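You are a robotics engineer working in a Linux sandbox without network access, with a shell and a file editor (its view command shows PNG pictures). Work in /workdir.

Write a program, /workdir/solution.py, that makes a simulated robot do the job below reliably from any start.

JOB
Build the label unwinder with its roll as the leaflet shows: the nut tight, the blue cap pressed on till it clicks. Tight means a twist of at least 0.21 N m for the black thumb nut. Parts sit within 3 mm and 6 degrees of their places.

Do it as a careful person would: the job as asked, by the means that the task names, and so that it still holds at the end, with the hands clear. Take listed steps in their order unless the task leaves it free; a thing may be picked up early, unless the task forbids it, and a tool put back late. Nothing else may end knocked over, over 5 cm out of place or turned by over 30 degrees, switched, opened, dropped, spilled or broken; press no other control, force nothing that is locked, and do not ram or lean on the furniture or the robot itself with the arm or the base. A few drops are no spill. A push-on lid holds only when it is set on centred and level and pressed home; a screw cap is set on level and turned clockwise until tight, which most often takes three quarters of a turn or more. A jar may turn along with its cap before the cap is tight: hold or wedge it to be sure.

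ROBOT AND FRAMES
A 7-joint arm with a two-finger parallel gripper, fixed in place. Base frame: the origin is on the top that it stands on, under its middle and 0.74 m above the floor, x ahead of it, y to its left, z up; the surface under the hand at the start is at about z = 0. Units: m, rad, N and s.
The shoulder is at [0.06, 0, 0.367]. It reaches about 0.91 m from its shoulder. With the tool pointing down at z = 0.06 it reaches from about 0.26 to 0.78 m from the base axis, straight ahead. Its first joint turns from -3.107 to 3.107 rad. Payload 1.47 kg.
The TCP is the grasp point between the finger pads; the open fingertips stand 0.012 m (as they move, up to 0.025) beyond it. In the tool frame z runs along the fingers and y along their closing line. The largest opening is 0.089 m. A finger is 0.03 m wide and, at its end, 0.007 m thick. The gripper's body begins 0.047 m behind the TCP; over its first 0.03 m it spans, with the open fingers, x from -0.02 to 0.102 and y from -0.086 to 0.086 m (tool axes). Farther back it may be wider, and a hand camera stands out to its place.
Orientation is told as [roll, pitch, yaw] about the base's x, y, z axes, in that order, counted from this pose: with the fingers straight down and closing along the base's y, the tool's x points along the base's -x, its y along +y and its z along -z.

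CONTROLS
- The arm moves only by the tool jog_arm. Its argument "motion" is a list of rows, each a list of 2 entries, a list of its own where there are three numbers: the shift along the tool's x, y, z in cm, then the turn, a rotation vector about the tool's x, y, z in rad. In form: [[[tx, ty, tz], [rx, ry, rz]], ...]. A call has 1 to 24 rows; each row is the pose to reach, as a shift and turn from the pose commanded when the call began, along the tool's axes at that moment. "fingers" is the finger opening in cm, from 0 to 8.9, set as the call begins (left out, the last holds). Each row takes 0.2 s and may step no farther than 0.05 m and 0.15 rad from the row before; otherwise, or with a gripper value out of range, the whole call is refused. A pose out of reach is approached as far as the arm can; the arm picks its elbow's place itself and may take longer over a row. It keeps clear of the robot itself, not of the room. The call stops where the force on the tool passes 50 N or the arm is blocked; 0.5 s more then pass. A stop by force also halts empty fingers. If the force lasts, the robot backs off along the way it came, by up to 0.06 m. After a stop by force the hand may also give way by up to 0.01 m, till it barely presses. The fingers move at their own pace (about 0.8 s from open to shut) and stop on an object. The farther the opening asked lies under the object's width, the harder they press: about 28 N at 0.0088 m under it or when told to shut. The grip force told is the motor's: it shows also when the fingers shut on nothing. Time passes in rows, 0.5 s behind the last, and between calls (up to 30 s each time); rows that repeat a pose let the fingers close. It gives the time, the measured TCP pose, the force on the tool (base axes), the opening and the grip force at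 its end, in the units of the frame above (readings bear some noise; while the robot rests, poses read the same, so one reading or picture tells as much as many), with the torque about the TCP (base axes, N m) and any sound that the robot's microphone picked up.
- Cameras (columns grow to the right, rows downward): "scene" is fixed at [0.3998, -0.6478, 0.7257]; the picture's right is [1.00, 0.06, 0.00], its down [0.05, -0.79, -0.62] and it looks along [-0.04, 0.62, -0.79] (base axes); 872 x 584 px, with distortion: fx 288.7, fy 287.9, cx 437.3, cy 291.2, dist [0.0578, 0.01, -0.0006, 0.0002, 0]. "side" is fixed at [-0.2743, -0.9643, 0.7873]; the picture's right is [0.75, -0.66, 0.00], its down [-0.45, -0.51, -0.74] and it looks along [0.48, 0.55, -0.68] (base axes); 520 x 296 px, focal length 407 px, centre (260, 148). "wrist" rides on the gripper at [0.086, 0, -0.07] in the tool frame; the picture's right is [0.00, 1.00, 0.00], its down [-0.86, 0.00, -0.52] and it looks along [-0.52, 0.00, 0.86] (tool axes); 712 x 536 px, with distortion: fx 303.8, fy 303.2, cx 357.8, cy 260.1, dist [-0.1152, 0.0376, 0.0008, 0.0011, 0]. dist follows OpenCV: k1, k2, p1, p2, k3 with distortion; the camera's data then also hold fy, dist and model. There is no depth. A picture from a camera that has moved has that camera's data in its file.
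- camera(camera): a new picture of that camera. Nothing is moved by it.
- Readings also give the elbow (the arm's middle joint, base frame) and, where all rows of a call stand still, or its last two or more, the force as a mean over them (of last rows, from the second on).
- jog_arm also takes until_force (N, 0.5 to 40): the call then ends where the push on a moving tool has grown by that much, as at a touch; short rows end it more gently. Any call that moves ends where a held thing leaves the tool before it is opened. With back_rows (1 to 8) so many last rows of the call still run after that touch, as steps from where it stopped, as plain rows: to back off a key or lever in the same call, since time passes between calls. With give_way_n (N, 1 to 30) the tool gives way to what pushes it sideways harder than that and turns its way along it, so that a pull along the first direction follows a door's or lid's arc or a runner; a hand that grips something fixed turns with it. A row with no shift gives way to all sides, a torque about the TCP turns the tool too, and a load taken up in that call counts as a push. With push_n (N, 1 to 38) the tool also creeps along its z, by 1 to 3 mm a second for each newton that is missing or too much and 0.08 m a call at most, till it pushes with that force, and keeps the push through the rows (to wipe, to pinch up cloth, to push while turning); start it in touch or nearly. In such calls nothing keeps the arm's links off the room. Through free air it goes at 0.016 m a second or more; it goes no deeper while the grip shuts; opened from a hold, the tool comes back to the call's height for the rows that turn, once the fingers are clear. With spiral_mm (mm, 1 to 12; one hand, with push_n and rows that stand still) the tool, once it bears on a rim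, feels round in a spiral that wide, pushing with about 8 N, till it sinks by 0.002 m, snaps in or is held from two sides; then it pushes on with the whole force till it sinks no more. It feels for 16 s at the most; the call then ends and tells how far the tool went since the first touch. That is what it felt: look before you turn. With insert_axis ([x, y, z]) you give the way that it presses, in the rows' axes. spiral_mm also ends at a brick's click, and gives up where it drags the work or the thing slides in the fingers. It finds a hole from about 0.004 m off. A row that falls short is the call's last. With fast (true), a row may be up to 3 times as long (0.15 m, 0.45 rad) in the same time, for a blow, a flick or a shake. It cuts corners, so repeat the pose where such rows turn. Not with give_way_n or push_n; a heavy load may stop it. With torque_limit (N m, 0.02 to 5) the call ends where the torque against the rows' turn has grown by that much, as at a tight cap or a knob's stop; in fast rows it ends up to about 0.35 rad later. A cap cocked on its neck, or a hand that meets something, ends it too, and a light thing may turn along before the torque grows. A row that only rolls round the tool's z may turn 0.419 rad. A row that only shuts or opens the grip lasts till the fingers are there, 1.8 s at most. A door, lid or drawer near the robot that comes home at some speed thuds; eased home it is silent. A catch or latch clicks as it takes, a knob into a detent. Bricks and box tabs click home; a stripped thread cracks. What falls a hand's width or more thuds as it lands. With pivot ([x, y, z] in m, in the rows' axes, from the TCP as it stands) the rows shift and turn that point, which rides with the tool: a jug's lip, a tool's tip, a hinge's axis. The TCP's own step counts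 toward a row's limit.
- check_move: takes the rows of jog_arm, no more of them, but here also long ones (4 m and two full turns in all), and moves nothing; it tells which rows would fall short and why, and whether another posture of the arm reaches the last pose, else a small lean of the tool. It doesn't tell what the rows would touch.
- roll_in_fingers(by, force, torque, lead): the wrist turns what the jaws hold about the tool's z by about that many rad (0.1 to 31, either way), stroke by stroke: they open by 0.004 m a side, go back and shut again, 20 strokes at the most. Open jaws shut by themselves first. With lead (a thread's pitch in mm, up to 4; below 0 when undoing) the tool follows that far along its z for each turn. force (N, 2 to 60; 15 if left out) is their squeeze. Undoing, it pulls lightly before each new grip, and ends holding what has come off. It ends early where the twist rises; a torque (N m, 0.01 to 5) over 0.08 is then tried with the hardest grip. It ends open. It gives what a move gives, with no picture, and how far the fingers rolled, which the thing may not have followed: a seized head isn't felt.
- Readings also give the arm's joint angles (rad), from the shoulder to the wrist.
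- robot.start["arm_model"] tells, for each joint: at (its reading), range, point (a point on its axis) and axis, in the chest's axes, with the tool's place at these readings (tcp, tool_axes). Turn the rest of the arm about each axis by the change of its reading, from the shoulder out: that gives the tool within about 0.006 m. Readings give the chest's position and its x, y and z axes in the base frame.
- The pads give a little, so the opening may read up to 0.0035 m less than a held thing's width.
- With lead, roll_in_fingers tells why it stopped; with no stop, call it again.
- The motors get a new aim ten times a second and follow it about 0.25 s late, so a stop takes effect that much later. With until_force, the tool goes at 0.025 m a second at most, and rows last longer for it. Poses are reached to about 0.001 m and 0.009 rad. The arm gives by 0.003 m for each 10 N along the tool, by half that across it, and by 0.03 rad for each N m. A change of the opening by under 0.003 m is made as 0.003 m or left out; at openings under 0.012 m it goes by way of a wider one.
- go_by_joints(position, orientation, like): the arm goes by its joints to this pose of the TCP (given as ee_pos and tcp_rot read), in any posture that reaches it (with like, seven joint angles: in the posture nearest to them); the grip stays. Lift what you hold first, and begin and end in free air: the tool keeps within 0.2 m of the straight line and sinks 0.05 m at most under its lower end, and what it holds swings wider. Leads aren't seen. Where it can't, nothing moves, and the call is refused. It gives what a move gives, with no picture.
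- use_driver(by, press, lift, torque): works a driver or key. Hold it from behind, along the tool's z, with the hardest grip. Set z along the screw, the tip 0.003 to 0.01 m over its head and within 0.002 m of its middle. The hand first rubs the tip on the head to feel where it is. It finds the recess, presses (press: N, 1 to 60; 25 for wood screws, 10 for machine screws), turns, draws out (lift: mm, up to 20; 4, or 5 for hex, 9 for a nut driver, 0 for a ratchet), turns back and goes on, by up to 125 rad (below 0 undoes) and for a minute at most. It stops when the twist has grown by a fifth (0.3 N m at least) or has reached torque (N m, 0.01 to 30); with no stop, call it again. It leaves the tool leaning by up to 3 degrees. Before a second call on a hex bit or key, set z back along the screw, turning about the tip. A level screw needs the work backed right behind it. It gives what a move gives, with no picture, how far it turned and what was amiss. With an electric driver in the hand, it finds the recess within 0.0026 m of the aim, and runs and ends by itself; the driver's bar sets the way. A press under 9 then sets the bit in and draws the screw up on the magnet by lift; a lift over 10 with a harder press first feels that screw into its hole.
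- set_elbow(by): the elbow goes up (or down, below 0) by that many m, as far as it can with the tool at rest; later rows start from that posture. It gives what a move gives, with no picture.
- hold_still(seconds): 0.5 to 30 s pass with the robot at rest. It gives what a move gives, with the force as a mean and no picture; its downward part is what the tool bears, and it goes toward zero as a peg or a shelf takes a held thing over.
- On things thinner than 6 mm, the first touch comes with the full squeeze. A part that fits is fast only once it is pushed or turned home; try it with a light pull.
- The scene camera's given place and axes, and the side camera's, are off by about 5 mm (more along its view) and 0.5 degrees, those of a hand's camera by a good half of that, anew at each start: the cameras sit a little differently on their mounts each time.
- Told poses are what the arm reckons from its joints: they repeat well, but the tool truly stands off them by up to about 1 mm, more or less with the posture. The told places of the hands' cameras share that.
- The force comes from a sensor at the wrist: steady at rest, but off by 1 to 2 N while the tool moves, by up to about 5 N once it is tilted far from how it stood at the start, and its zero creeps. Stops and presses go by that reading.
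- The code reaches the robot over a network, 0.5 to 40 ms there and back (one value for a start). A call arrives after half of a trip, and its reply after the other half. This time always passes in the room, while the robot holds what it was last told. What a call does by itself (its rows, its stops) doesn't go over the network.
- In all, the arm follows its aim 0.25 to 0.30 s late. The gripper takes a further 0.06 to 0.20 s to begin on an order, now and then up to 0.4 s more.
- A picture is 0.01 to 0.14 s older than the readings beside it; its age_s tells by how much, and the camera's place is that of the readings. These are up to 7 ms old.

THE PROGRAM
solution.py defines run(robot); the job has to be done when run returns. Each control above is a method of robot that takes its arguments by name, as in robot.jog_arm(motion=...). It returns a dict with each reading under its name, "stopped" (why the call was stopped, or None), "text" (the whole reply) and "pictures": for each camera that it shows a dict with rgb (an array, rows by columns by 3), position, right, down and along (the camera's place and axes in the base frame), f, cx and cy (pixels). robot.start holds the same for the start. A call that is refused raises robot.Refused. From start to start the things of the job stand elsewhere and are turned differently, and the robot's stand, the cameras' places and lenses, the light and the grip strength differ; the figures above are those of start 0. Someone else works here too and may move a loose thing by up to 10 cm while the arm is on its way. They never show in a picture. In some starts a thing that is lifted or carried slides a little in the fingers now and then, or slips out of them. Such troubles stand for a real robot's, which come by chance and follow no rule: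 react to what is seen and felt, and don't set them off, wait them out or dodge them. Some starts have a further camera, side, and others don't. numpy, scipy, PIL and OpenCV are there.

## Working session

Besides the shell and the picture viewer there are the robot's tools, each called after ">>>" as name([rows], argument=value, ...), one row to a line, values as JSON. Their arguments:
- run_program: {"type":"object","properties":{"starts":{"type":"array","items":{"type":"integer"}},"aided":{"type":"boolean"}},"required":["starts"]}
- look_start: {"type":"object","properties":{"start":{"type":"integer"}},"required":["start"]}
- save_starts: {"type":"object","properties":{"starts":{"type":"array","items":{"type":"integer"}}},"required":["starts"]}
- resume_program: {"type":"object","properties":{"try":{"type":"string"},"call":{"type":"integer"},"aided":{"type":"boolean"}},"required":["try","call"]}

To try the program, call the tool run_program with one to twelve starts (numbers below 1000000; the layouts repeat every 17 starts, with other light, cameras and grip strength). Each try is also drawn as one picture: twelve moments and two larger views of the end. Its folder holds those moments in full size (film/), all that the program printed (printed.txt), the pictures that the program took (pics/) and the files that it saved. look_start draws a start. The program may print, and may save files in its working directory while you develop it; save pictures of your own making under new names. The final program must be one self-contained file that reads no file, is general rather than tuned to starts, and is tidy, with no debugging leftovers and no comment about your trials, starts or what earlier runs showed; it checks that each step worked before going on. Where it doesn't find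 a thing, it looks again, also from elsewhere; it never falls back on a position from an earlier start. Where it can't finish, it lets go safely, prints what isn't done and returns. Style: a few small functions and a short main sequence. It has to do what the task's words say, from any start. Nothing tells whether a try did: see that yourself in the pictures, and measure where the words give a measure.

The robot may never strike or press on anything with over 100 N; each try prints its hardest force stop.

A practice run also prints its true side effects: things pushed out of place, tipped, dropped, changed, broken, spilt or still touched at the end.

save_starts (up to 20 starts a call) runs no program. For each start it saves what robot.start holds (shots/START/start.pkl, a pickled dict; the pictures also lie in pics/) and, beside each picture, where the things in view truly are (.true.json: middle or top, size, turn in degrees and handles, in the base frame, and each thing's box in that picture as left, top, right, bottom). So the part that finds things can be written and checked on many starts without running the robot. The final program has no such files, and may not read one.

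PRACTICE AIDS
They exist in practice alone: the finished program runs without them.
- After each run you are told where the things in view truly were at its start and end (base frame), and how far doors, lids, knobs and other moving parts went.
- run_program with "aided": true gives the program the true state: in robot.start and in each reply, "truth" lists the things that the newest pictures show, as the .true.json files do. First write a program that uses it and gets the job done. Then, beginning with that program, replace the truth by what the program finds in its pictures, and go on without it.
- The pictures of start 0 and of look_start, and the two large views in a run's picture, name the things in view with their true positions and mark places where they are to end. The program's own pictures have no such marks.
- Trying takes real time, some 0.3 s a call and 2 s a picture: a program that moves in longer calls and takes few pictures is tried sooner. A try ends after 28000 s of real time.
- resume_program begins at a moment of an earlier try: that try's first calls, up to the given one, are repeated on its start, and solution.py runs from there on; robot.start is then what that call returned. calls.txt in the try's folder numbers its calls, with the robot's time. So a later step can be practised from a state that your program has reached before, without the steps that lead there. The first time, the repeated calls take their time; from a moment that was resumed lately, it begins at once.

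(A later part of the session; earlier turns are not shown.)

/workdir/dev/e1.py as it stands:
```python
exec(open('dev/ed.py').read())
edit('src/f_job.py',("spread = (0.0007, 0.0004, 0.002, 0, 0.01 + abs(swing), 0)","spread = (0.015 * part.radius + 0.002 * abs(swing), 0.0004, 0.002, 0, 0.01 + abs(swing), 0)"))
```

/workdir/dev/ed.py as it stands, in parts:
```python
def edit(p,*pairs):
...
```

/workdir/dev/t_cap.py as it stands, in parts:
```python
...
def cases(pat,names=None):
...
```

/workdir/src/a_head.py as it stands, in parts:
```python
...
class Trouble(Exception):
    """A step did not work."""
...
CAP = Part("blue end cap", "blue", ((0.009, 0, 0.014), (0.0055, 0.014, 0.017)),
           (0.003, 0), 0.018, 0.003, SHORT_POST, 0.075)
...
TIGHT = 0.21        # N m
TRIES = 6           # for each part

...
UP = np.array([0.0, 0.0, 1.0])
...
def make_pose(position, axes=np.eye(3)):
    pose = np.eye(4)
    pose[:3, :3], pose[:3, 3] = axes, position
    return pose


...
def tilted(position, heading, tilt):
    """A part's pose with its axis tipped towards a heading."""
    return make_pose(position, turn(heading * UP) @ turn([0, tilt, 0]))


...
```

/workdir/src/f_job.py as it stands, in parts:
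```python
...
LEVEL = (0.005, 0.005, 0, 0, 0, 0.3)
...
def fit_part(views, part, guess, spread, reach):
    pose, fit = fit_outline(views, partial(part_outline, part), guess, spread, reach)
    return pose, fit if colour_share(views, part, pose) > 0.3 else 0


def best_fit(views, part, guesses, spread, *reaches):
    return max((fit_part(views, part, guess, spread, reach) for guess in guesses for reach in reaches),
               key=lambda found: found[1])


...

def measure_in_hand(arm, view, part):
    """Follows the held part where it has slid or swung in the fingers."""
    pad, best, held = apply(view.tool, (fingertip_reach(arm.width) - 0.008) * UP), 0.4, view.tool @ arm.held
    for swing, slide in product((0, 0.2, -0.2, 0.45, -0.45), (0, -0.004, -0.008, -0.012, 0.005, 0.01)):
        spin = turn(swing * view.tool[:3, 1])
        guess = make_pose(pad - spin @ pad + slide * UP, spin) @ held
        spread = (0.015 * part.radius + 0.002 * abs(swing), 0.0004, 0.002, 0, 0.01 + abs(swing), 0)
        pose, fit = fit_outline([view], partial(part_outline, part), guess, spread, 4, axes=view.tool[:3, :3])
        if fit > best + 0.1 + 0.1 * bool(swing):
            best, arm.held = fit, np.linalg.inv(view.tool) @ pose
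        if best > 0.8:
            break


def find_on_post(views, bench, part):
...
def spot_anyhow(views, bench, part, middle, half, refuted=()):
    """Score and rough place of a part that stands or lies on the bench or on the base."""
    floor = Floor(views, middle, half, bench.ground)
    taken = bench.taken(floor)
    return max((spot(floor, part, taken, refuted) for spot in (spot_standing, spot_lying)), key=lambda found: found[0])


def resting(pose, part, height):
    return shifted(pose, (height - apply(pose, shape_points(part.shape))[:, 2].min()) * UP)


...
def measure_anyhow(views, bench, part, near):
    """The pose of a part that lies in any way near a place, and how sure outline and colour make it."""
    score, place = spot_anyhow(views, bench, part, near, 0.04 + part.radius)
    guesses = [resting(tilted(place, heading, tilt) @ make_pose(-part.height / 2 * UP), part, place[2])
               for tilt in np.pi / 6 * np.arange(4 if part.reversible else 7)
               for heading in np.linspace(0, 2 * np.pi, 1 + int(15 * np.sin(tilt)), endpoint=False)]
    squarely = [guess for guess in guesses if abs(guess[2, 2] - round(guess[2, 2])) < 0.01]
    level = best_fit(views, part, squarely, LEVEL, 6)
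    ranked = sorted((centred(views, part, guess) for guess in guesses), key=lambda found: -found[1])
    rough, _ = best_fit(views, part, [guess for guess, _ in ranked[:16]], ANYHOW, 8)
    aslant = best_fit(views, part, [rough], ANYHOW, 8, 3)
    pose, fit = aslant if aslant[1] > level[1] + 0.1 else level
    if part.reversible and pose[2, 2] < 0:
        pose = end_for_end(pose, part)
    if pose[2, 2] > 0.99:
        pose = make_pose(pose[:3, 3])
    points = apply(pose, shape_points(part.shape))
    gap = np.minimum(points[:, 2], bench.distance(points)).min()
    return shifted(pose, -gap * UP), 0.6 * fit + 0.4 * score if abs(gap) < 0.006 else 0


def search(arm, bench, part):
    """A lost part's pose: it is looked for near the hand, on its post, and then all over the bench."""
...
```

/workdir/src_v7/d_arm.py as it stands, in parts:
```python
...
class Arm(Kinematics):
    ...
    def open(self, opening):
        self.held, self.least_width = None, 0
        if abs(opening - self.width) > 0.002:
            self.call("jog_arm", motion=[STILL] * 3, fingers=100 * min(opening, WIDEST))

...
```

```bash
cd /workdir; cat > dev/t_cap3.py <<'EOF'
__name__='x'
exec(open('dev/t_cap.py').read())
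for run,k,vs,b,part,t in cases('0[1-9]*',['cap']):
    score,place=spot_anyhow(vs,b,part,np.array(t['centre']),0.05)
    out=[]
    for tilt in (0,np.pi/2,np.pi):
        gs=[resting(tilted(place,h,tilt)@make_pose(-part.height/2*UP),part,place[2]) for h in np.linspace(0,2*np.pi,1+int(15*np.sin(tilt)),endpoint=False)]
        p,f=best_fit(vs,part,gs,LEVEL,6); out.append((round(f,2),round(best_fit(vs,part,[p],LEVEL,2)[1],2)))
    print(run,k,t['tilt'],out)
EOF
time python3 dev/t_cap3.py
```

```text
019_start16 83 0 [(0.92, 0.93), (0.68, 0.62), (0.57, 0.6)]
019_start2 80 88 [(0.53, 0.57), (0.81, 0.77), (0.39, 0.41)]
019_start2 84 88 [(0.52, 0.55), (0.72, 0.73), (0.42, 0.42)]
019_start2 88 88 [(0.51, 0.56), (0.73, 0.75), (0.44, 0.42)]
019_start2 94 0 [(0.81, 0.78), (0.64, 0.62), (0.46, 0.5)]
020_start4 118 88 [(0.57, 0.61), (0.85, 0.85), (0.43, 0.46)]
020_start4 127 0 [(0.9, 0.95), (0.64, 0.63), (0.58, 0.59)]
023_start2 97 0 [(0.75, 0.7), (0.61, 0.6), (0.52, 0.53)]
023_start6 91 87 [(0.65, 0.68), (0.83, 0.84), (0.5, 0.51)]
023_start6 101 180 [(0.6, 0.62), (0.69, 0.69), (0.96, 0.97)]
023_start6 110 180 [(0.61, 0.62), (0.66, 0.63), (1.0, 0.99)]
023_start6 119 88 [(0.66, 0.7), (0.78, 0.78), (0.49, 0.49)]
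023_start6 128 180 [(0.71, 0.71), (0.69, 0.71), (0.98, 0.98)]
023_start6 137 87 [(0.5, 0.51), (0.8, 0.79), (0.39, 0.42)]
023_start6 146 180 [(0.59, 0.57), (0.65, 0.62), (0.99, 0.98)]
023_start6 149 180 [(0.63, 0.63), (0.7, 0.68), (0.95, 0.97)]
023_start6 158 0 [(0.94, 0.98), (0.56, 0.54), (0.49, 0.47)]
035_start1003 46 0 [(0.98, 0.98), (0.61, 0.6), (0.59, 0.61)]
035_start1005 43 0 [(0.92, 0.92), (0.61, 0.58), (0.51, 0.49)]
035_start1008 48 0 [(0.87, 0.92), (0.63, 0.66), (0.65, 0.67)]
035_start1012 49 0 [(0.69, 0.69), (0.58, 0.54), (0.51, 0.51)]
035_start1012 54 0 [(0.68, 0.69), (0.54, 0.52), (0.5, 0.51)]
035_start1012 59 0 [(0.76, 0.77), (0.58, 0.58), (0.47, 0.51)]
035_start1012 64 0 [(0.77, 0.79), (0.59, 0.61), (0.42, 0.44)]
035_start1016 51 88 [(0.48, 0.47), (0.67, 0.68), (0.45, 0.45)]
035_start1016 57 88 [(0.59, 0.62), (0.75, 0.76), (0.56, 0.53)]
035_start1016 67 143 [(0.48, 0.46), (0.61, 0.64), (0.32, 0.33)]
035_start1016 73 180 [(0.63, 0.65), (0.76, 0.76), (0.97, 0.96)]
035_start1016 82 87 [(0.59, 0.65), (0.83, 0.84), (0.5, 0.53)]
035_start1016 88 0 [(0.84, 0.9), (0.6, 0.6), (0.43, 0.43)]
035_start1016 91 0 [(0.83, 0.82), (0.58, 0.53), (0.4, 0.44)]
035_start1019 53 0 [(0.93, 0.89), (0.6, 0.6), (0.44, 0.45)]
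035_start1019 60 0 [(0.92, 0.92), (0.6, 0.52), (0.49, 0.54)]
035_start1019 67 0 [(0.92, 0.95), (0.6, 0.54), (0.53, 0.51)]
035_start1019 73 87 [(0.76, 0.78), (0.79, 0.76), (0.54, 0.54)]
035_start1019 83 88 [(0.78, 0.8), (0.77, 0.8), (0.55, 0.55)]
real	0m35.759s
user	0m35.202s
sys	0m0.643s
```

```bash
cd /workdir; cat > dev/e2.py <<'EOF'
exec(open('dev/ed.py').read())
edit('src/f_job.py',
("""    squarely = [guess for guess in guesses if abs(guess[2, 2] - round(guess[2, 2])) < 0.01]
    level = best_fit(views, part, squarely, LEVEL, 6)
""","""    squarely = [fit_part(views, part, guess, LEVEL, 6) for guess in guesses if np.isclose(guess[2, 2], [-1, 0, 1]).any()]
    level = max(squarely, key=lambda found: found[1] - 0.06 * abs(found[0][2, 2]))
"""),
('''    """Follows the held part where it has slid or swung in the fingers."""''','''    """Follows the held part where it has slid or swung in the fingers; tells how well its outline fits."""'''),
("""        if best > 0.8:
            break
""","""        if best > 0.8:
            break
    return best
"""),
("""        measure_in_hand(arm, view, part)
        if arm.held[2, 2] > -0.99:
            raise Trouble("it has swung in the fingers")
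""","""        fit = measure_in_hand(arm, view, part)
        if arm.held[2, 2] > -0.99 or part is CAP and fit < 0.75:
            raise Trouble("it is not upright in the fingers")
"""))
EOF
python3 dev/e2.py; awk 'length>120{print FILENAME": "FNR": "length}' src/*.py; time python3 dev/t_cap.py '0[1-9]*' > /tmp/anyhow.txt; python3 - <<'EOF'
import re
n=0
for l in open('/tmp/anyhow.txt'):
    m=re.search(r'(\w+) true tilt (\d+) z (\S+) Q (\S+) got \((\d+)',l); n+=1
    t,g=int(m[2]),int(m[5])
    if m[1] in('bush','ring','spool','roll'): t=min(t,180-t)
    if abs(t-g)>15 or float(m[4])<0.66: print(l.strip())
print(n)
EOF
```

```text
src/f_job.py: 199: 121
0Traceback (most recent call last):
  File "/workdir/dev/t_cap.py", line 17, in <module>
    for run,k,vs,b,part,t in cases(sys.argv[1],sys.argv[2:]):
                             ~~~~~^^^^^^^^^^^^^^^^^^^^^^^^^^
  File "/workdir/dev/t_cap.py", line 12, in cases
    if np.linalg.norm((c-L['middle'])[:2])>0.08: continue
                       ~^~~~~~~~~~~~
ValueError: operands could not be broadcast together with shapes (3,) (2,) 

real	0m0.454s
user	0m0.571s
sys	0m0.048s
```

```bash
cd /workdir; sed -i "s/(c-L\['middle'\])\[:2\]/c[:2]-L['middle'][:2]/" dev/t_cap.py; cat > dev/e3.py <<'EOF'
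exec(open('dev/ed.py').read())
edit('src/f_job.py',
("""    squarely = [fit_part(views, part, guess, LEVEL, 6) for guess in guesses if np.isclose(guess[2, 2], [-1, 0, 1]).any()]
    level = max(squarely, key=lambda found: found[1] - 0.06 * abs(found[0][2, 2]))
""","""    squarely = [guess for guess in guesses if abs(guess[2, 2] - round(guess[2, 2])) < 0.01]
    level = max((fit_part(views, part, guess, LEVEL, 6) for guess in squarely),
                key=lambda found: found[1] - 0.06 * abs(found[0][2, 2]))    # outlines fit standing parts more readily
"""))
EOF
python3 dev/e3.py; awk 'length>120{print FILENAME": "FNR": "length}' src/*.py; time python3 dev/t_cap.py '0[1-9]*' > /tmp/anyhow.txt; python3 - <<'EOF'
import re
n=0
for l in open('/tmp/anyhow.txt'):
    m=re.search(r'(\w+) true tilt (\d+) z (\S+) Q (\S+) got \((\d+)',l); n+=1
    t,g=int(m[2]),int(m[5])
    if m[1] in('bush','ring','spool','roll'): t=min(t,180-t)
    if abs(t-g)>15 or float(m[4])<0.66: print(l.strip())
print(n)
EOF
```

```text
023_start15 50 platter true tilt 71 z 0.06 Q 0.43 got (90, 'head', -20, array([-17. ,   7.1,  -0.5])) 1.9
035_start1016 51 cap true tilt 88 z 0.023 Q 0.65 got (90, 'head', -114, array([ 0.1, -0.1,  0.4])) 1.3
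185
real	6m35.906s
user	6m29.648s
sys	0m3.129s
```

```bash
cd /workdir; ./mk; { cat dev/onplate.py; echo "SEED = 0; DROP = (NUT, CAP)"; } >> solution.py; python3 -m py_compile solution.py
```

```text
1540 solution.py
```

>>> run_program(starts=[1019,1016,1008,1010,1014,1006], aided=true)

```text
start 1019: the program ran to its end; ended at 813 s after 399 calls; force stops 0; side effects: none; picture: runs/036_start1019/film.png
truly, at the start (base frame, m): unwinder base middle [0.187, -0.487, 0.055], turned -38.0 degrees; green bush middle [0.178, -0.262, 0.006], turned -120.0 degrees; grey platter middle [0.419, -0.252, 0.014], turned -73.0 degrees; narrow label roll middle [0.185, -0.697, 0.02], turned -116.0 degrees; orange flange middle [0.372, -0.38, 0.013], turned 15.0 degrees; red brake ring middle [0.424, -0.489, 0.005], turned 9.0 degrees; guide spool middle [0.218, -0.774, 0.026], turned 154.0 degrees; black thumb nut middle [0.353, -0.5, 0.015], turned -28.0 degrees; blue end cap middle [0.352, -0.648, 0.009], turned -151.0 degrees; purple bottle middle [0.34, -0.09, 0.044], turned 85.0 degrees; green bottle middle [0.27, -0.16, 0.044], turned 35.0 degrees; pink bottle middle [0.34, -0.02, 0.044], turned 60.0 degrees; orange bottle middle [0.27, -0.09, 0.044], turned 10.0 degrees; purple bottle middle [0.27, -0.02, 0.044], turned -15.0 degrees; pink bottle middle [0.2, -0.16, 0.044], turned -40.0 degrees; green bottle middle [0.2, -0.09, 0.044], turned -65.0 degrees
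truly, at the end (base frame, m): unwinder base middle [0.187, -0.487, 0.055], turned -38.0 degrees; green bush middle [0.16, -0.466, 0.02], turned -179.0 degrees; grey platter middle [0.159, -0.466, 0.04], turned -138.0 degrees; narrow label roll middle [0.16, -0.466, 0.05], turned -166.0 degrees; orange flange middle [0.159, -0.466, 0.075], turned 148.0 degrees; red brake ring middle [0.159, -0.465, 0.093], turned -27.0 degrees; guide spool middle [0.246, -0.533, 0.048], turned 8.0 degrees; black thumb nut middle [0.159, -0.465, 0.112], turned -135.0 degrees; blue end cap middle [0.245, -0.534, 0.084], turned 50.0 degrees; unwinder leaflet middle [0.604, -0.464, 0.133], turned -89.0 degrees
Trouble with the orange flange: the fingers hold nothing.
Trouble with the orange flange: the fingers hold nothing.
Trouble with the orange flange: the fingers hold nothing.
Trouble with the orange flange: the fingers hold nothing.
DROP black thumb nut lean 0.00 at [0.2154, -0.5348, 0.0713]
Trouble with the black thumb nut: dropped.
The nut bears a twist of 0.31 N m.
Trouble with the blue end cap: the fingers hold nothing.
DROP blue end cap lean 0.00 at [0.2555, -0.489, 0.0552]
Trouble with the blue end cap: dropped.
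The cap has clicked.
The unwinder is built.

start 1016: the program ran to its end; ended at 569 s after 259 calls; force stops 0; side effects: none; picture: runs/036_start1016/film.png
truly, at the start (base frame, m): unwinder base middle [0.489, 0.102, 0.055], turned -134.0 degrees; green bush middle [0.351, 0.116, 0.006], turned 19.0 degrees; grey platter middle [0.706, 0.158, 0.014], turned 75.0 degrees; narrow label roll middle [0.237, 0.18, 0.02], turned -77.0 degrees; orange flange middle [0.592, -0.004, 0.013], turned 176.0 degrees; red brake ring middle [0.256, 0.021, 0.005], turned 153.0 degrees; guide spool middle [0.443, 0.207, 0.026], turned 124.0 degrees; black thumb nut middle [0.407, -0.113, 0.015], turned -165.0 degrees; blue end cap middle [0.356, 0.011, 0.009], turned 138.0 degrees
truly, at the end (base frame, m): unwinder base middle [0.489, 0.102, 0.055], turned -133.0 degrees; green bush middle [0.514, 0.127, 0.02], turned -3.0 degrees; grey platter middle [0.513, 0.127, 0.04], turned 23.0 degrees; narrow label roll middle [0.513, 0.128, 0.05], turned -158.0 degrees; orange flange middle [0.513, 0.127, 0.075], turned 106.0 degrees; red brake ring middle [0.514, 0.127, 0.093], turned 96.0 degrees; guide spool middle [0.438, 0.047, 0.048], turned -18.0 degrees; black thumb nut middle [0.513, 0.127, 0.112], turned -81.0 degrees; blue end cap middle [0.438, 0.047, 0.084], turned -134.0 degrees; unwinder leaflet middle [0.696, -0.152, 0.133], turned -137.0 degrees
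DROP black thumb nut lean 0.00 at [0.4651, 0.0109, 0.0753]
Trouble with the black thumb nut: dropped.
The nut bears a twist of 0.30 N m.
DROP blue end cap lean 0.00 at [0.477, 0.0196, 0.0711]
Trouble with the blue end cap: dropped.
The cap has clicked.
The unwinder is built.

start 1008: the program ran to its end; ended at 598 s after 282 calls; force stops 0; side effects: none; picture: runs/036_start1008/film.png
truly, at the start (base frame, m): unwinder base middle [0.281, -0.386, 0.055], turned 92.0 degrees; green bush middle [0.255, -0.186, 0.006], turned -84.0 degrees; grey platter middle [0.404, -0.186, 0.014], turned -115.0 degrees; narrow label roll middle [0.41, -0.533, 0.02], turned -167.0 degrees; orange flange middle [0.415, -0.406, 0.013], turned -175.0 degrees; red brake ring middle [0.219, -0.236, 0.005], turned 22.0 degrees; guide spool middle [0.279, -0.58, 0.026], turned -117.0 degrees; black thumb nut middle [0.394, -0.314, 0.015], turned -179.0 degrees; blue end cap middle [0.212, -0.744, 0.009], turned 88.0 degrees
truly, at the end (base frame, m): unwinder base middle [0.281, -0.386, 0.055], turned 92.0 degrees; green bush middle [0.282, -0.422, 0.02], turned -56.0 degrees; grey platter middle [0.282, -0.422, 0.04], turned -110.0 degrees; narrow label roll middle [0.281, -0.422, 0.05], turned -121.0 degrees; orange flange middle [0.282, -0.422, 0.075], turned -103.0 degrees; red brake ring middle [0.281, -0.421, 0.093], turned 100.0 degrees; guide spool middle [0.279, -0.312, 0.048], turned -50.0 degrees; black thumb nut middle [0.282, -0.421, 0.112], turned 176.0 degrees; blue end cap middle [0.278, -0.311, 0.084], turned 86.0 degrees; green bottle middle [0.27, -0.06, 0.044], turned 35.0 degrees; pink bottle middle [0.2, -0.06, 0.044], turned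 -40.0 degrees; unwinder leaflet middle [0.593, -0.392, 0.133], turned -89.0 degrees; orange bottle middle [0.27, 0.01, 0.044], turned 10.0 degrees; purple bottle middle [0.34, 0.01, 0.044], turned 85.0 degrees; green bottle middle [0.2, 0.01, 0.044], turned -65.0 degrees
Trouble with the grey platter: it is not where it was seen.
DROP black thumb nut lean 0.00 at [0.3261, -0.3252, 0.0675]
Trouble with the black thumb nut: dropped.
The nut bears a twist of 0.34 N m.
DROP blue end cap lean 0.00 at [0.314, -0.3019, 0.0484]
Trouble with the blue end cap: dropped.
The cap has clicked.
The unwinder is built.

start 1010: the program ran to its end; ended at 573 s after 254 calls; force stops 0; side effects: none; picture: runs/036_start1010/film.png
truly, at the start (base frame, m): unwinder base middle [0.41, 0.2, 0.055], turned 137.0 degrees; green bush middle [0.542, 0.111, 0.006], turned 7.0 degrees; grey platter middle [0.557, 0.298, 0.014], turned -161.0 degrees; narrow label roll middle [0.302, -0.004, 0.02], turned 97.0 degrees; orange flange middle [0.668, 0.215, 0.013], turned -27.0 degrees; red brake ring middle [0.456, -0.044, 0.005], turned 113.0 degrees; guide spool middle [0.531, 0.0, 0.026], turned 159.0 degrees; black thumb nut middle [0.476, -0.133, 0.015], turned 62.0 degrees; blue end cap middle [0.567, 0.062, 0.009], turned -51.0 degrees; pink bottle middle [0.665, 0.382, 0.044], turned -85.0 degrees; green bottle middle [0.714, 0.332, 0.044], turned -10.0 degrees; green bottle middle [0.714, 0.431, 0.044], turned -110.0 degrees
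truly, at the end (base frame, m): unwinder base middle [0.411, 0.199, 0.055], turned 137.0 degrees; green bush middle [0.436, 0.175, 0.02], turned 78.0 degrees; grey platter middle [0.437, 0.175, 0.04], turned -115.0 degrees; narrow label roll middle [0.436, 0.175, 0.05], turned 141.0 degrees; orange flange middle [0.436, 0.175, 0.075], turned -5.0 degrees; red brake ring middle [0.436, 0.175, 0.093], turned 160.0 degrees; guide spool middle [0.356, 0.25, 0.048], turned -152.0 degrees; black thumb nut middle [0.436, 0.175, 0.112], turned 47.0 degrees; blue end cap middle [0.356, 0.25, 0.084], turned 154.0 degrees; pink bottle middle [0.665, 0.382, 0.044], turned -85.0 degrees
DROP black thumb nut lean 0.00 at [0.3927, 0.254, 0.072]
Trouble with the black thumb nut: dropped.
The nut bears a twist of 0.36 N m.
DROP blue end cap lean 0.00 at [0.4037, 0.2521, 0.0685]
Trouble with the blue end cap: dropped.
The cap has clicked.
The unwinder is built.

start 1014: the program ran to its end; ended at 690 s after 367 calls; force stops 0; side effects: none; picture: runs/036_start1014/film.png
truly, at the start (base frame, m): unwinder base middle [0.211, -0.357, 0.055], turned -18.0 degrees; green bush middle [0.396, -0.1, 0.006], turned -166.0 degrees; grey platter middle [0.251, -0.176, 0.014], turned 138.0 degrees; narrow label roll middle [0.09, -0.65, 0.02], turned -92.0 degrees; orange flange middle [0.419, -0.342, 0.013], turned -62.0 degrees; red brake ring middle [0.27, -0.546, 0.005], turned 157.0 degrees; guide spool middle [0.338, -0.574, 0.026], turned 140.0 degrees; black thumb nut middle [0.273, -0.488, 0.015], turned -48.0 degrees; blue end cap middle [0.25, -0.605, 0.009], turned -145.0 degrees; unwinder leaflet middle [0.615, -0.359, 0.133], turned -90.0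 degrees; green bottle middle [0.27, -0.01, 0.044], turned 35.0 degrees; purple bottle middle [0.34, 0.06, 0.044], turned 85.0 degrees; pink bottle middle [0.2, -0.01, 0.044], turned -40.0 degrees; orange bottle middle [0.27, 0.06, 0.044], turned 10.0 degrees
truly, at the end (base frame, m): unwinder base middle [0.211, -0.357, 0.055], turned -18.0 degrees; green bush middle [0.177, -0.346, 0.02], turned 105.0 degrees; grey platter middle [0.177, -0.346, 0.04], turned 74.0 degrees; narrow label roll middle [0.177, -0.346, 0.05], turned -111.0 degrees; orange flange middle [0.178, -0.345, 0.075], turned -108.0 degrees; red brake ring middle [0.177, -0.346, 0.093], turned 120.0 degrees; guide spool middle [0.282, -0.379, 0.048], turned 92.0 degrees; black thumb nut middle [0.177, -0.346, 0.112], turned -104.0 degrees; blue end cap middle [0.282, -0.38, 0.084], turned -180.0 degrees; unwinder leaflet middle [0.615, -0.359, 0.133], turned -90.0 degrees
DROP black thumb nut lean 0.00 at [0.2361, -0.367, 0.0682]
Trouble with the black thumb nut: dropped.
The nut bears a twist of 0.31 N m.
DROP blue end cap lean 0.00 at [0.2615, -0.3226, 0.0522]
Trouble with the blue end cap: dropped.
The cap has clicked.
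The unwinder is built.

start 1006: the program ran to its end; ended at 652 s after 293 calls; force stops 0; side effects: none; picture: runs/036_start1006/film.png
truly, at the start (base frame, m): unwinder base middle [0.4, 0.14, 0.055], turned 180.0 degrees; green bush middle [0.58, 0.19, 0.006], turned 44.0 degrees; grey platter middle [0.588, 0.044, 0.014], turned 9.0 degrees; narrow label roll middle [0.163, 0.102, 0.02], turned -6.0 degrees; orange flange middle [0.433, 0.297, 0.013], turned 13.0 degrees; red brake ring middle [0.254, 0.096, 0.005], turned -88.0 degrees; guide spool middle [0.281, 0.303, 0.026], turned -11.0 degrees; black thumb nut middle [0.239, -0.031, 0.015], turned -66.0 degrees; blue end cap middle [0.326, 0.243, 0.009], turned -175.0 degrees
truly, at the end (base frame, m): unwinder base middle [0.4, 0.14, 0.055], turned -180.0 degrees; green bush middle [0.435, 0.141, 0.02], turned 112.0 degrees; grey platter middle [0.435, 0.14, 0.04], turned 94.0 degrees; narrow label roll middle [0.435, 0.14, 0.05], turned 38.0 degrees; orange flange middle [0.435, 0.14, 0.075], turned 64.0 degrees; red brake ring middle [0.435, 0.141, 0.093], turned -59.0 degrees; guide spool middle [0.325, 0.14, 0.048], turned 14.0 degrees; black thumb nut middle [0.435, 0.141, 0.112], turned -31.0 degrees; blue end cap middle [0.325, 0.14, 0.084], turned 12.0 degrees; unwinder leaflet middle [0.391, -0.197, 0.133], turned -180.0 degrees
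DROP black thumb nut lean 0.00 at [0.3494, 0.1285, 0.0628]
Trouble with the black thumb nut: dropped.
The nut bears a twist of 0.34 N m.
DROP blue end cap lean -0.70 at [0.3149, 0.198, 0.0487]
Trouble with the blue end cap: dropped.
The cap has clicked.
The unwinder is built.
```

```bash
cd /workdir; grep -n "Trouble" runs/036_start1019/log.txt; W=200 ./lk 036_start1019 70 175 | cut -c1-190
```

```text
199:Trouble with the orange flange: the fingers hold nothing.
269:Trouble with the orange flange: the fingers hold nothing.
342:Trouble with the orange flange: the fingers hold nothing.
418:Trouble with the orange flange: the fingers hold nothing.
590:Trouble with the black thumb nut: dropped.
780:Trouble with the blue end cap: the fingers hold nothing.
860:Trouble with the blue end cap: dropped.
 #70 {m: 3,uf: 7} p=[0.1848,-0.6972,0.0517] r=[0.0,-0.003,1.749] w=0.0573 
 #71 {m: 6} p=[0.1849,-0.697,0.1994] r=[0.0,-0.005,1.749] w=0.0573 
 #72 {m: 2} p=[0.1758,-0.6491,0.2001] r=[0.0,-0.002,1.747] w=0.0573 
 #74 {m: 1} p=[0.1603,-0.4643,0.1921] r=[0.003,-0.004,0.883] w=0.0573 
 #75 {m: 5,uf: 8} p=[0.1605,-0.4648,0.1721] r=[0.003,-0.004,0.883] w=0.0573 
 #77 {m: 1} p=[0.1602,-0.4658,0.1614] r=[0.0,0.002,0.883] w=0.0573 
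 #78 {m: 12,uf: 6} p=[0.1601,-0.4654,0.1444] r=[0.0,0.004,0.883] w=0.0573 
 #79 {m: 24,uf: 6} p=[0.1598,-0.466,0.073] r=[0.0,0.004,0.883] w=0.0573 
 #80 {m: 2,uf: 6} p=[0.1597,-0.4663,0.0699] r=[0.0,0.005,0.883] w=0.0573 
 #81 {m: 3,fingers: 7.5299} p=[0.1599,-0.4662,0.0699] r=[0.0,0.004,0.885] w=0.0749 
 #82 {m: 6} p=[0.1598,-0.4652,0.1974] r=[0.0,0.004,0.885] w=0.0749 
 find_on_post label roll -0.2 
 #86 {m: 3,fingers: 4.8} p=[0.3718,-0.3777,0.2002] r=[0.0,0.0,2.265] w=0.048 
 #88 {m: 4} p=[0.3714,-0.38,0.1251] r=[0.0,-0.002,2.264] w=0.048 
 #89 {m: 10,uf: 8} p=[0.3719,-0.3806,0.0794] r=[0.0,0.0,2.264] w=0.048 
 #91 {m: 9,uf: 8} p=[0.3712,-0.3799,0.039] r=[0.0,-0.002,2.264] w=0.048 
 #92 {m: 4,fingers: 1.9999} p=[0.3712,-0.38,0.0391] r=[0.0,0.0,2.255] w=0.0301 
 #93 {m: 3,uf: 7} p=[0.3714,-0.3798,0.0514] r=[0.0,-0.002,2.257] w=0.0301 
 #94 {m: 6} p=[0.3711,-0.379,0.1988] r=[0.0,0.0,2.255] w=0.02 stopped in row 6: the held thing left the tool; the commanded pose is now the measured one 
Trouble with the orange flange: the fingers hold nothing.
 #95 {m: 3,fingers: 3.8} p=[0.3711,-0.3791,0.1988] r=[0.0,0.0,2.255] w=0.0381 
 measure_anyhow orange flange [ 369.6 -380. 0. ] yaw 0.0 Q=0.96 truth [([0.369,-0.38,0.013],0,2.0)] mid [ 0.3696 -0.38 0.013 ] 
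 #104 {m: 3,fingers: 4.8} p=[0.3696,-0.3801,0.2002] r=[-0.002,0.002,2.253] w=0.048 
 #106 {m: 4} p=[0.3695,-0.3804,0.1251] r=[-0.002,0.0,2.253] w=0.048 
 #107 {m: 10,uf: 8} p=[0.3694,-0.3804,0.0794] r=[-0.002,0.002,2.253] w=0.048 
 #109 {m: 9,uf: 8} p=[0.3693,-0.3799,0.0394] r=[-0.002,0.002,2.253] w=0.048 
 #110 {m: 4,fingers: 1.9999} p=[0.3694,-0.3799,0.0395] r=[-0.002,0.002,2.253] w=0.0296 
 #111 {m: 3,uf: 7} p=[0.3692,-0.3795,0.0516] r=[-0.002,0.0,2.253] w=0.0296 
 #112 {m: 6} p=[0.3693,-0.379,0.1721] r=[-0.002,0.002,2.253] w=0.02 stopped in row 5: the held thing left the tool; the commanded pose is now the measured one 
Trouble with the orange flange: the fingers hold nothing.
 #113 {m: 3,fingers: 3.8} p=[0.3691,-0.3788,0.172] r=[-0.002,0.002,2.253] w=0.0381 
 #114 {m: 2} p=[0.369,-0.3791,0.2003] r=[-0.002,0.003,2.253] w=0.0381 
 measure_anyhow orange flange [ 457.1 -320.9 26. ] tilt 180.0 yaw -178.6 Q=0.92 truth [([0.457,-0.322,0.013],180,-124.0)] mid [ 0.4571 -0.3209 0.013 ] 
 #133 {m: 4} p=[0.4265,-0.3356,0.1254] r=[0.003,-0.55,0.417] w=0.0888 
 #134 {m: 13,uf: 8} p=[0.4422,-0.3286,0.0642] r=[0.003,-0.55,0.415] w=0.0888 
 #136 {m: 9,uf: 8} p=[0.452,-0.3248,0.0244] r=[0.005,-0.55,0.415] w=0.0888 
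 #137 {m: 4,fingers: 1.4000} p=[0.452,-0.3249,0.0247] r=[0.003,-0.55,0.415] w=0.0787 
 #138 {m: 2,uf: 7} p=[0.4523,-0.3246,0.0366] r=[0.003,-0.55,0.415] w=0.0787 
 #139 {m: 7} p=[0.4402,-0.3285,0.0797] r=[-0.004,-0.548,0.421] w=0.0147 stopped in row 2: the held thing left the tool; the commanded pose is now the measured one 
Trouble with the orange flange: the fingers hold nothing.
 #140 {m: 3,fingers: 3.27} p=[0.4402,-0.3286,0.0796] r=[-0.004,-0.548,0.421] w=0.0323 
 #141 {m: 5} p=[0.4088,-0.3415,0.1996] r=[-0.004,-0.546,0.419] w=0.0323 
 measure_anyhow orange flange [ 456.6 -314.8 26. ] tilt 180.0 yaw -177.9 Q=0.92 truth [([0.457,-0.322,0.013],180,-124.0)] mid [ 0.4566 -0.3148 0.013 ] 
 #154 {m: 4} p=[0.4315,-0.3283,0.1252] r=[0.005,-0.551,0.428] w=0.0888 
 #155 {m: 13,uf: 8} p=[0.4473,-0.321,0.0639] r=[0.005,-0.55,0.426] w=0.0888 
 #157 {m: 9,uf: 8} p=[0.4572,-0.3155,0.0242] r=[0.005,-0.551,0.426] w=0.0888 
 #158 {m: 4,fingers: 1.4000} p=[0.4573,-0.3157,0.0246] r=[0.003,-0.551,0.426] w=0.0795 
 #159 {m: 3,uf: 7} p=[0.4572,-0.3153,0.0366] r=[0.004,-0.55,0.426] w=0.0795 
 #160 {m: 7} p=[0.4152,-0.3344,0.1999] r=[0.005,-0.55,0.426] w=0.0795 
 #166 {m: 4} p=[0.3575,-0.3518,0.1257] r=[0.003,1.22,-1.773] w=0.0792 
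 #167 {m: 16,uf: 8} p=[0.3674,-0.3079,0.0622] r=[0.003,1.22,-1.773] w=0.0792 
 #168 {m: 16,uf: 4} p=[0.3705,-0.2907,0.0363] r=[0.002,1.222,-1.775] w=0.0488 stopped in row 16: the held thing left the tool; the commanded pose is now the measured on 
Trouble with the orange flange: the fingers hold nothing.
 #169 {m: 3,fingers: 6.68} p=[0.3707,-0.2906,0.0363] r=[0.002,1.221,-1.773] w=0.0672 
 #170 {m: 8} p=[0.347,-0.4027,0.1998] r=[-0.003,1.222,-1.778] w=0.0672 
```

```bash
cd /workdir; sed -i 's/^TRIES = 6           # for each part/TRIES = 9           # for each part/' src/a_head.py; grep -n "^TRIES" src/a_head.py; ./mk final; python3 dev/unused.py; awk 'length>120{print FILENAME": "FNR": "length}' solution.py; grep -n "open(\|pickle\|truth\|np.save" solution.py | grep -v "arm.open\|def open\|in_the_open"; python3 -m pyflakes solution.py 2>&1 | head; rm -rf src_v8; cp -r src src_v8; python3 -c "print([(s,s%17) for s in range(2006,2030)])"
```

```text
84:TRIES = 9           # for each part
1471 solution.py
unused ['run']
dupes ['radius', 'width', 'height', '__init__', 'pose']
long fit_outline 30
long search 26
python3.13: No module named pyflakes
[(2006, 0), (2007, 1), (2008, 2), (2009, 3), (2010, 4), (2011, 5), (2012, 6), (2013, 7), (2014, 8), (2015, 9), (2016, 10), (2017, 11), (2018, 12), (2019, 13), (2020, 14), (2021, 15), (2022, 16), (2023, 0), (2024, 1), (2025, 2), (2026, 3), (2027, 4), (2028, 5), (2029, 6)]
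```

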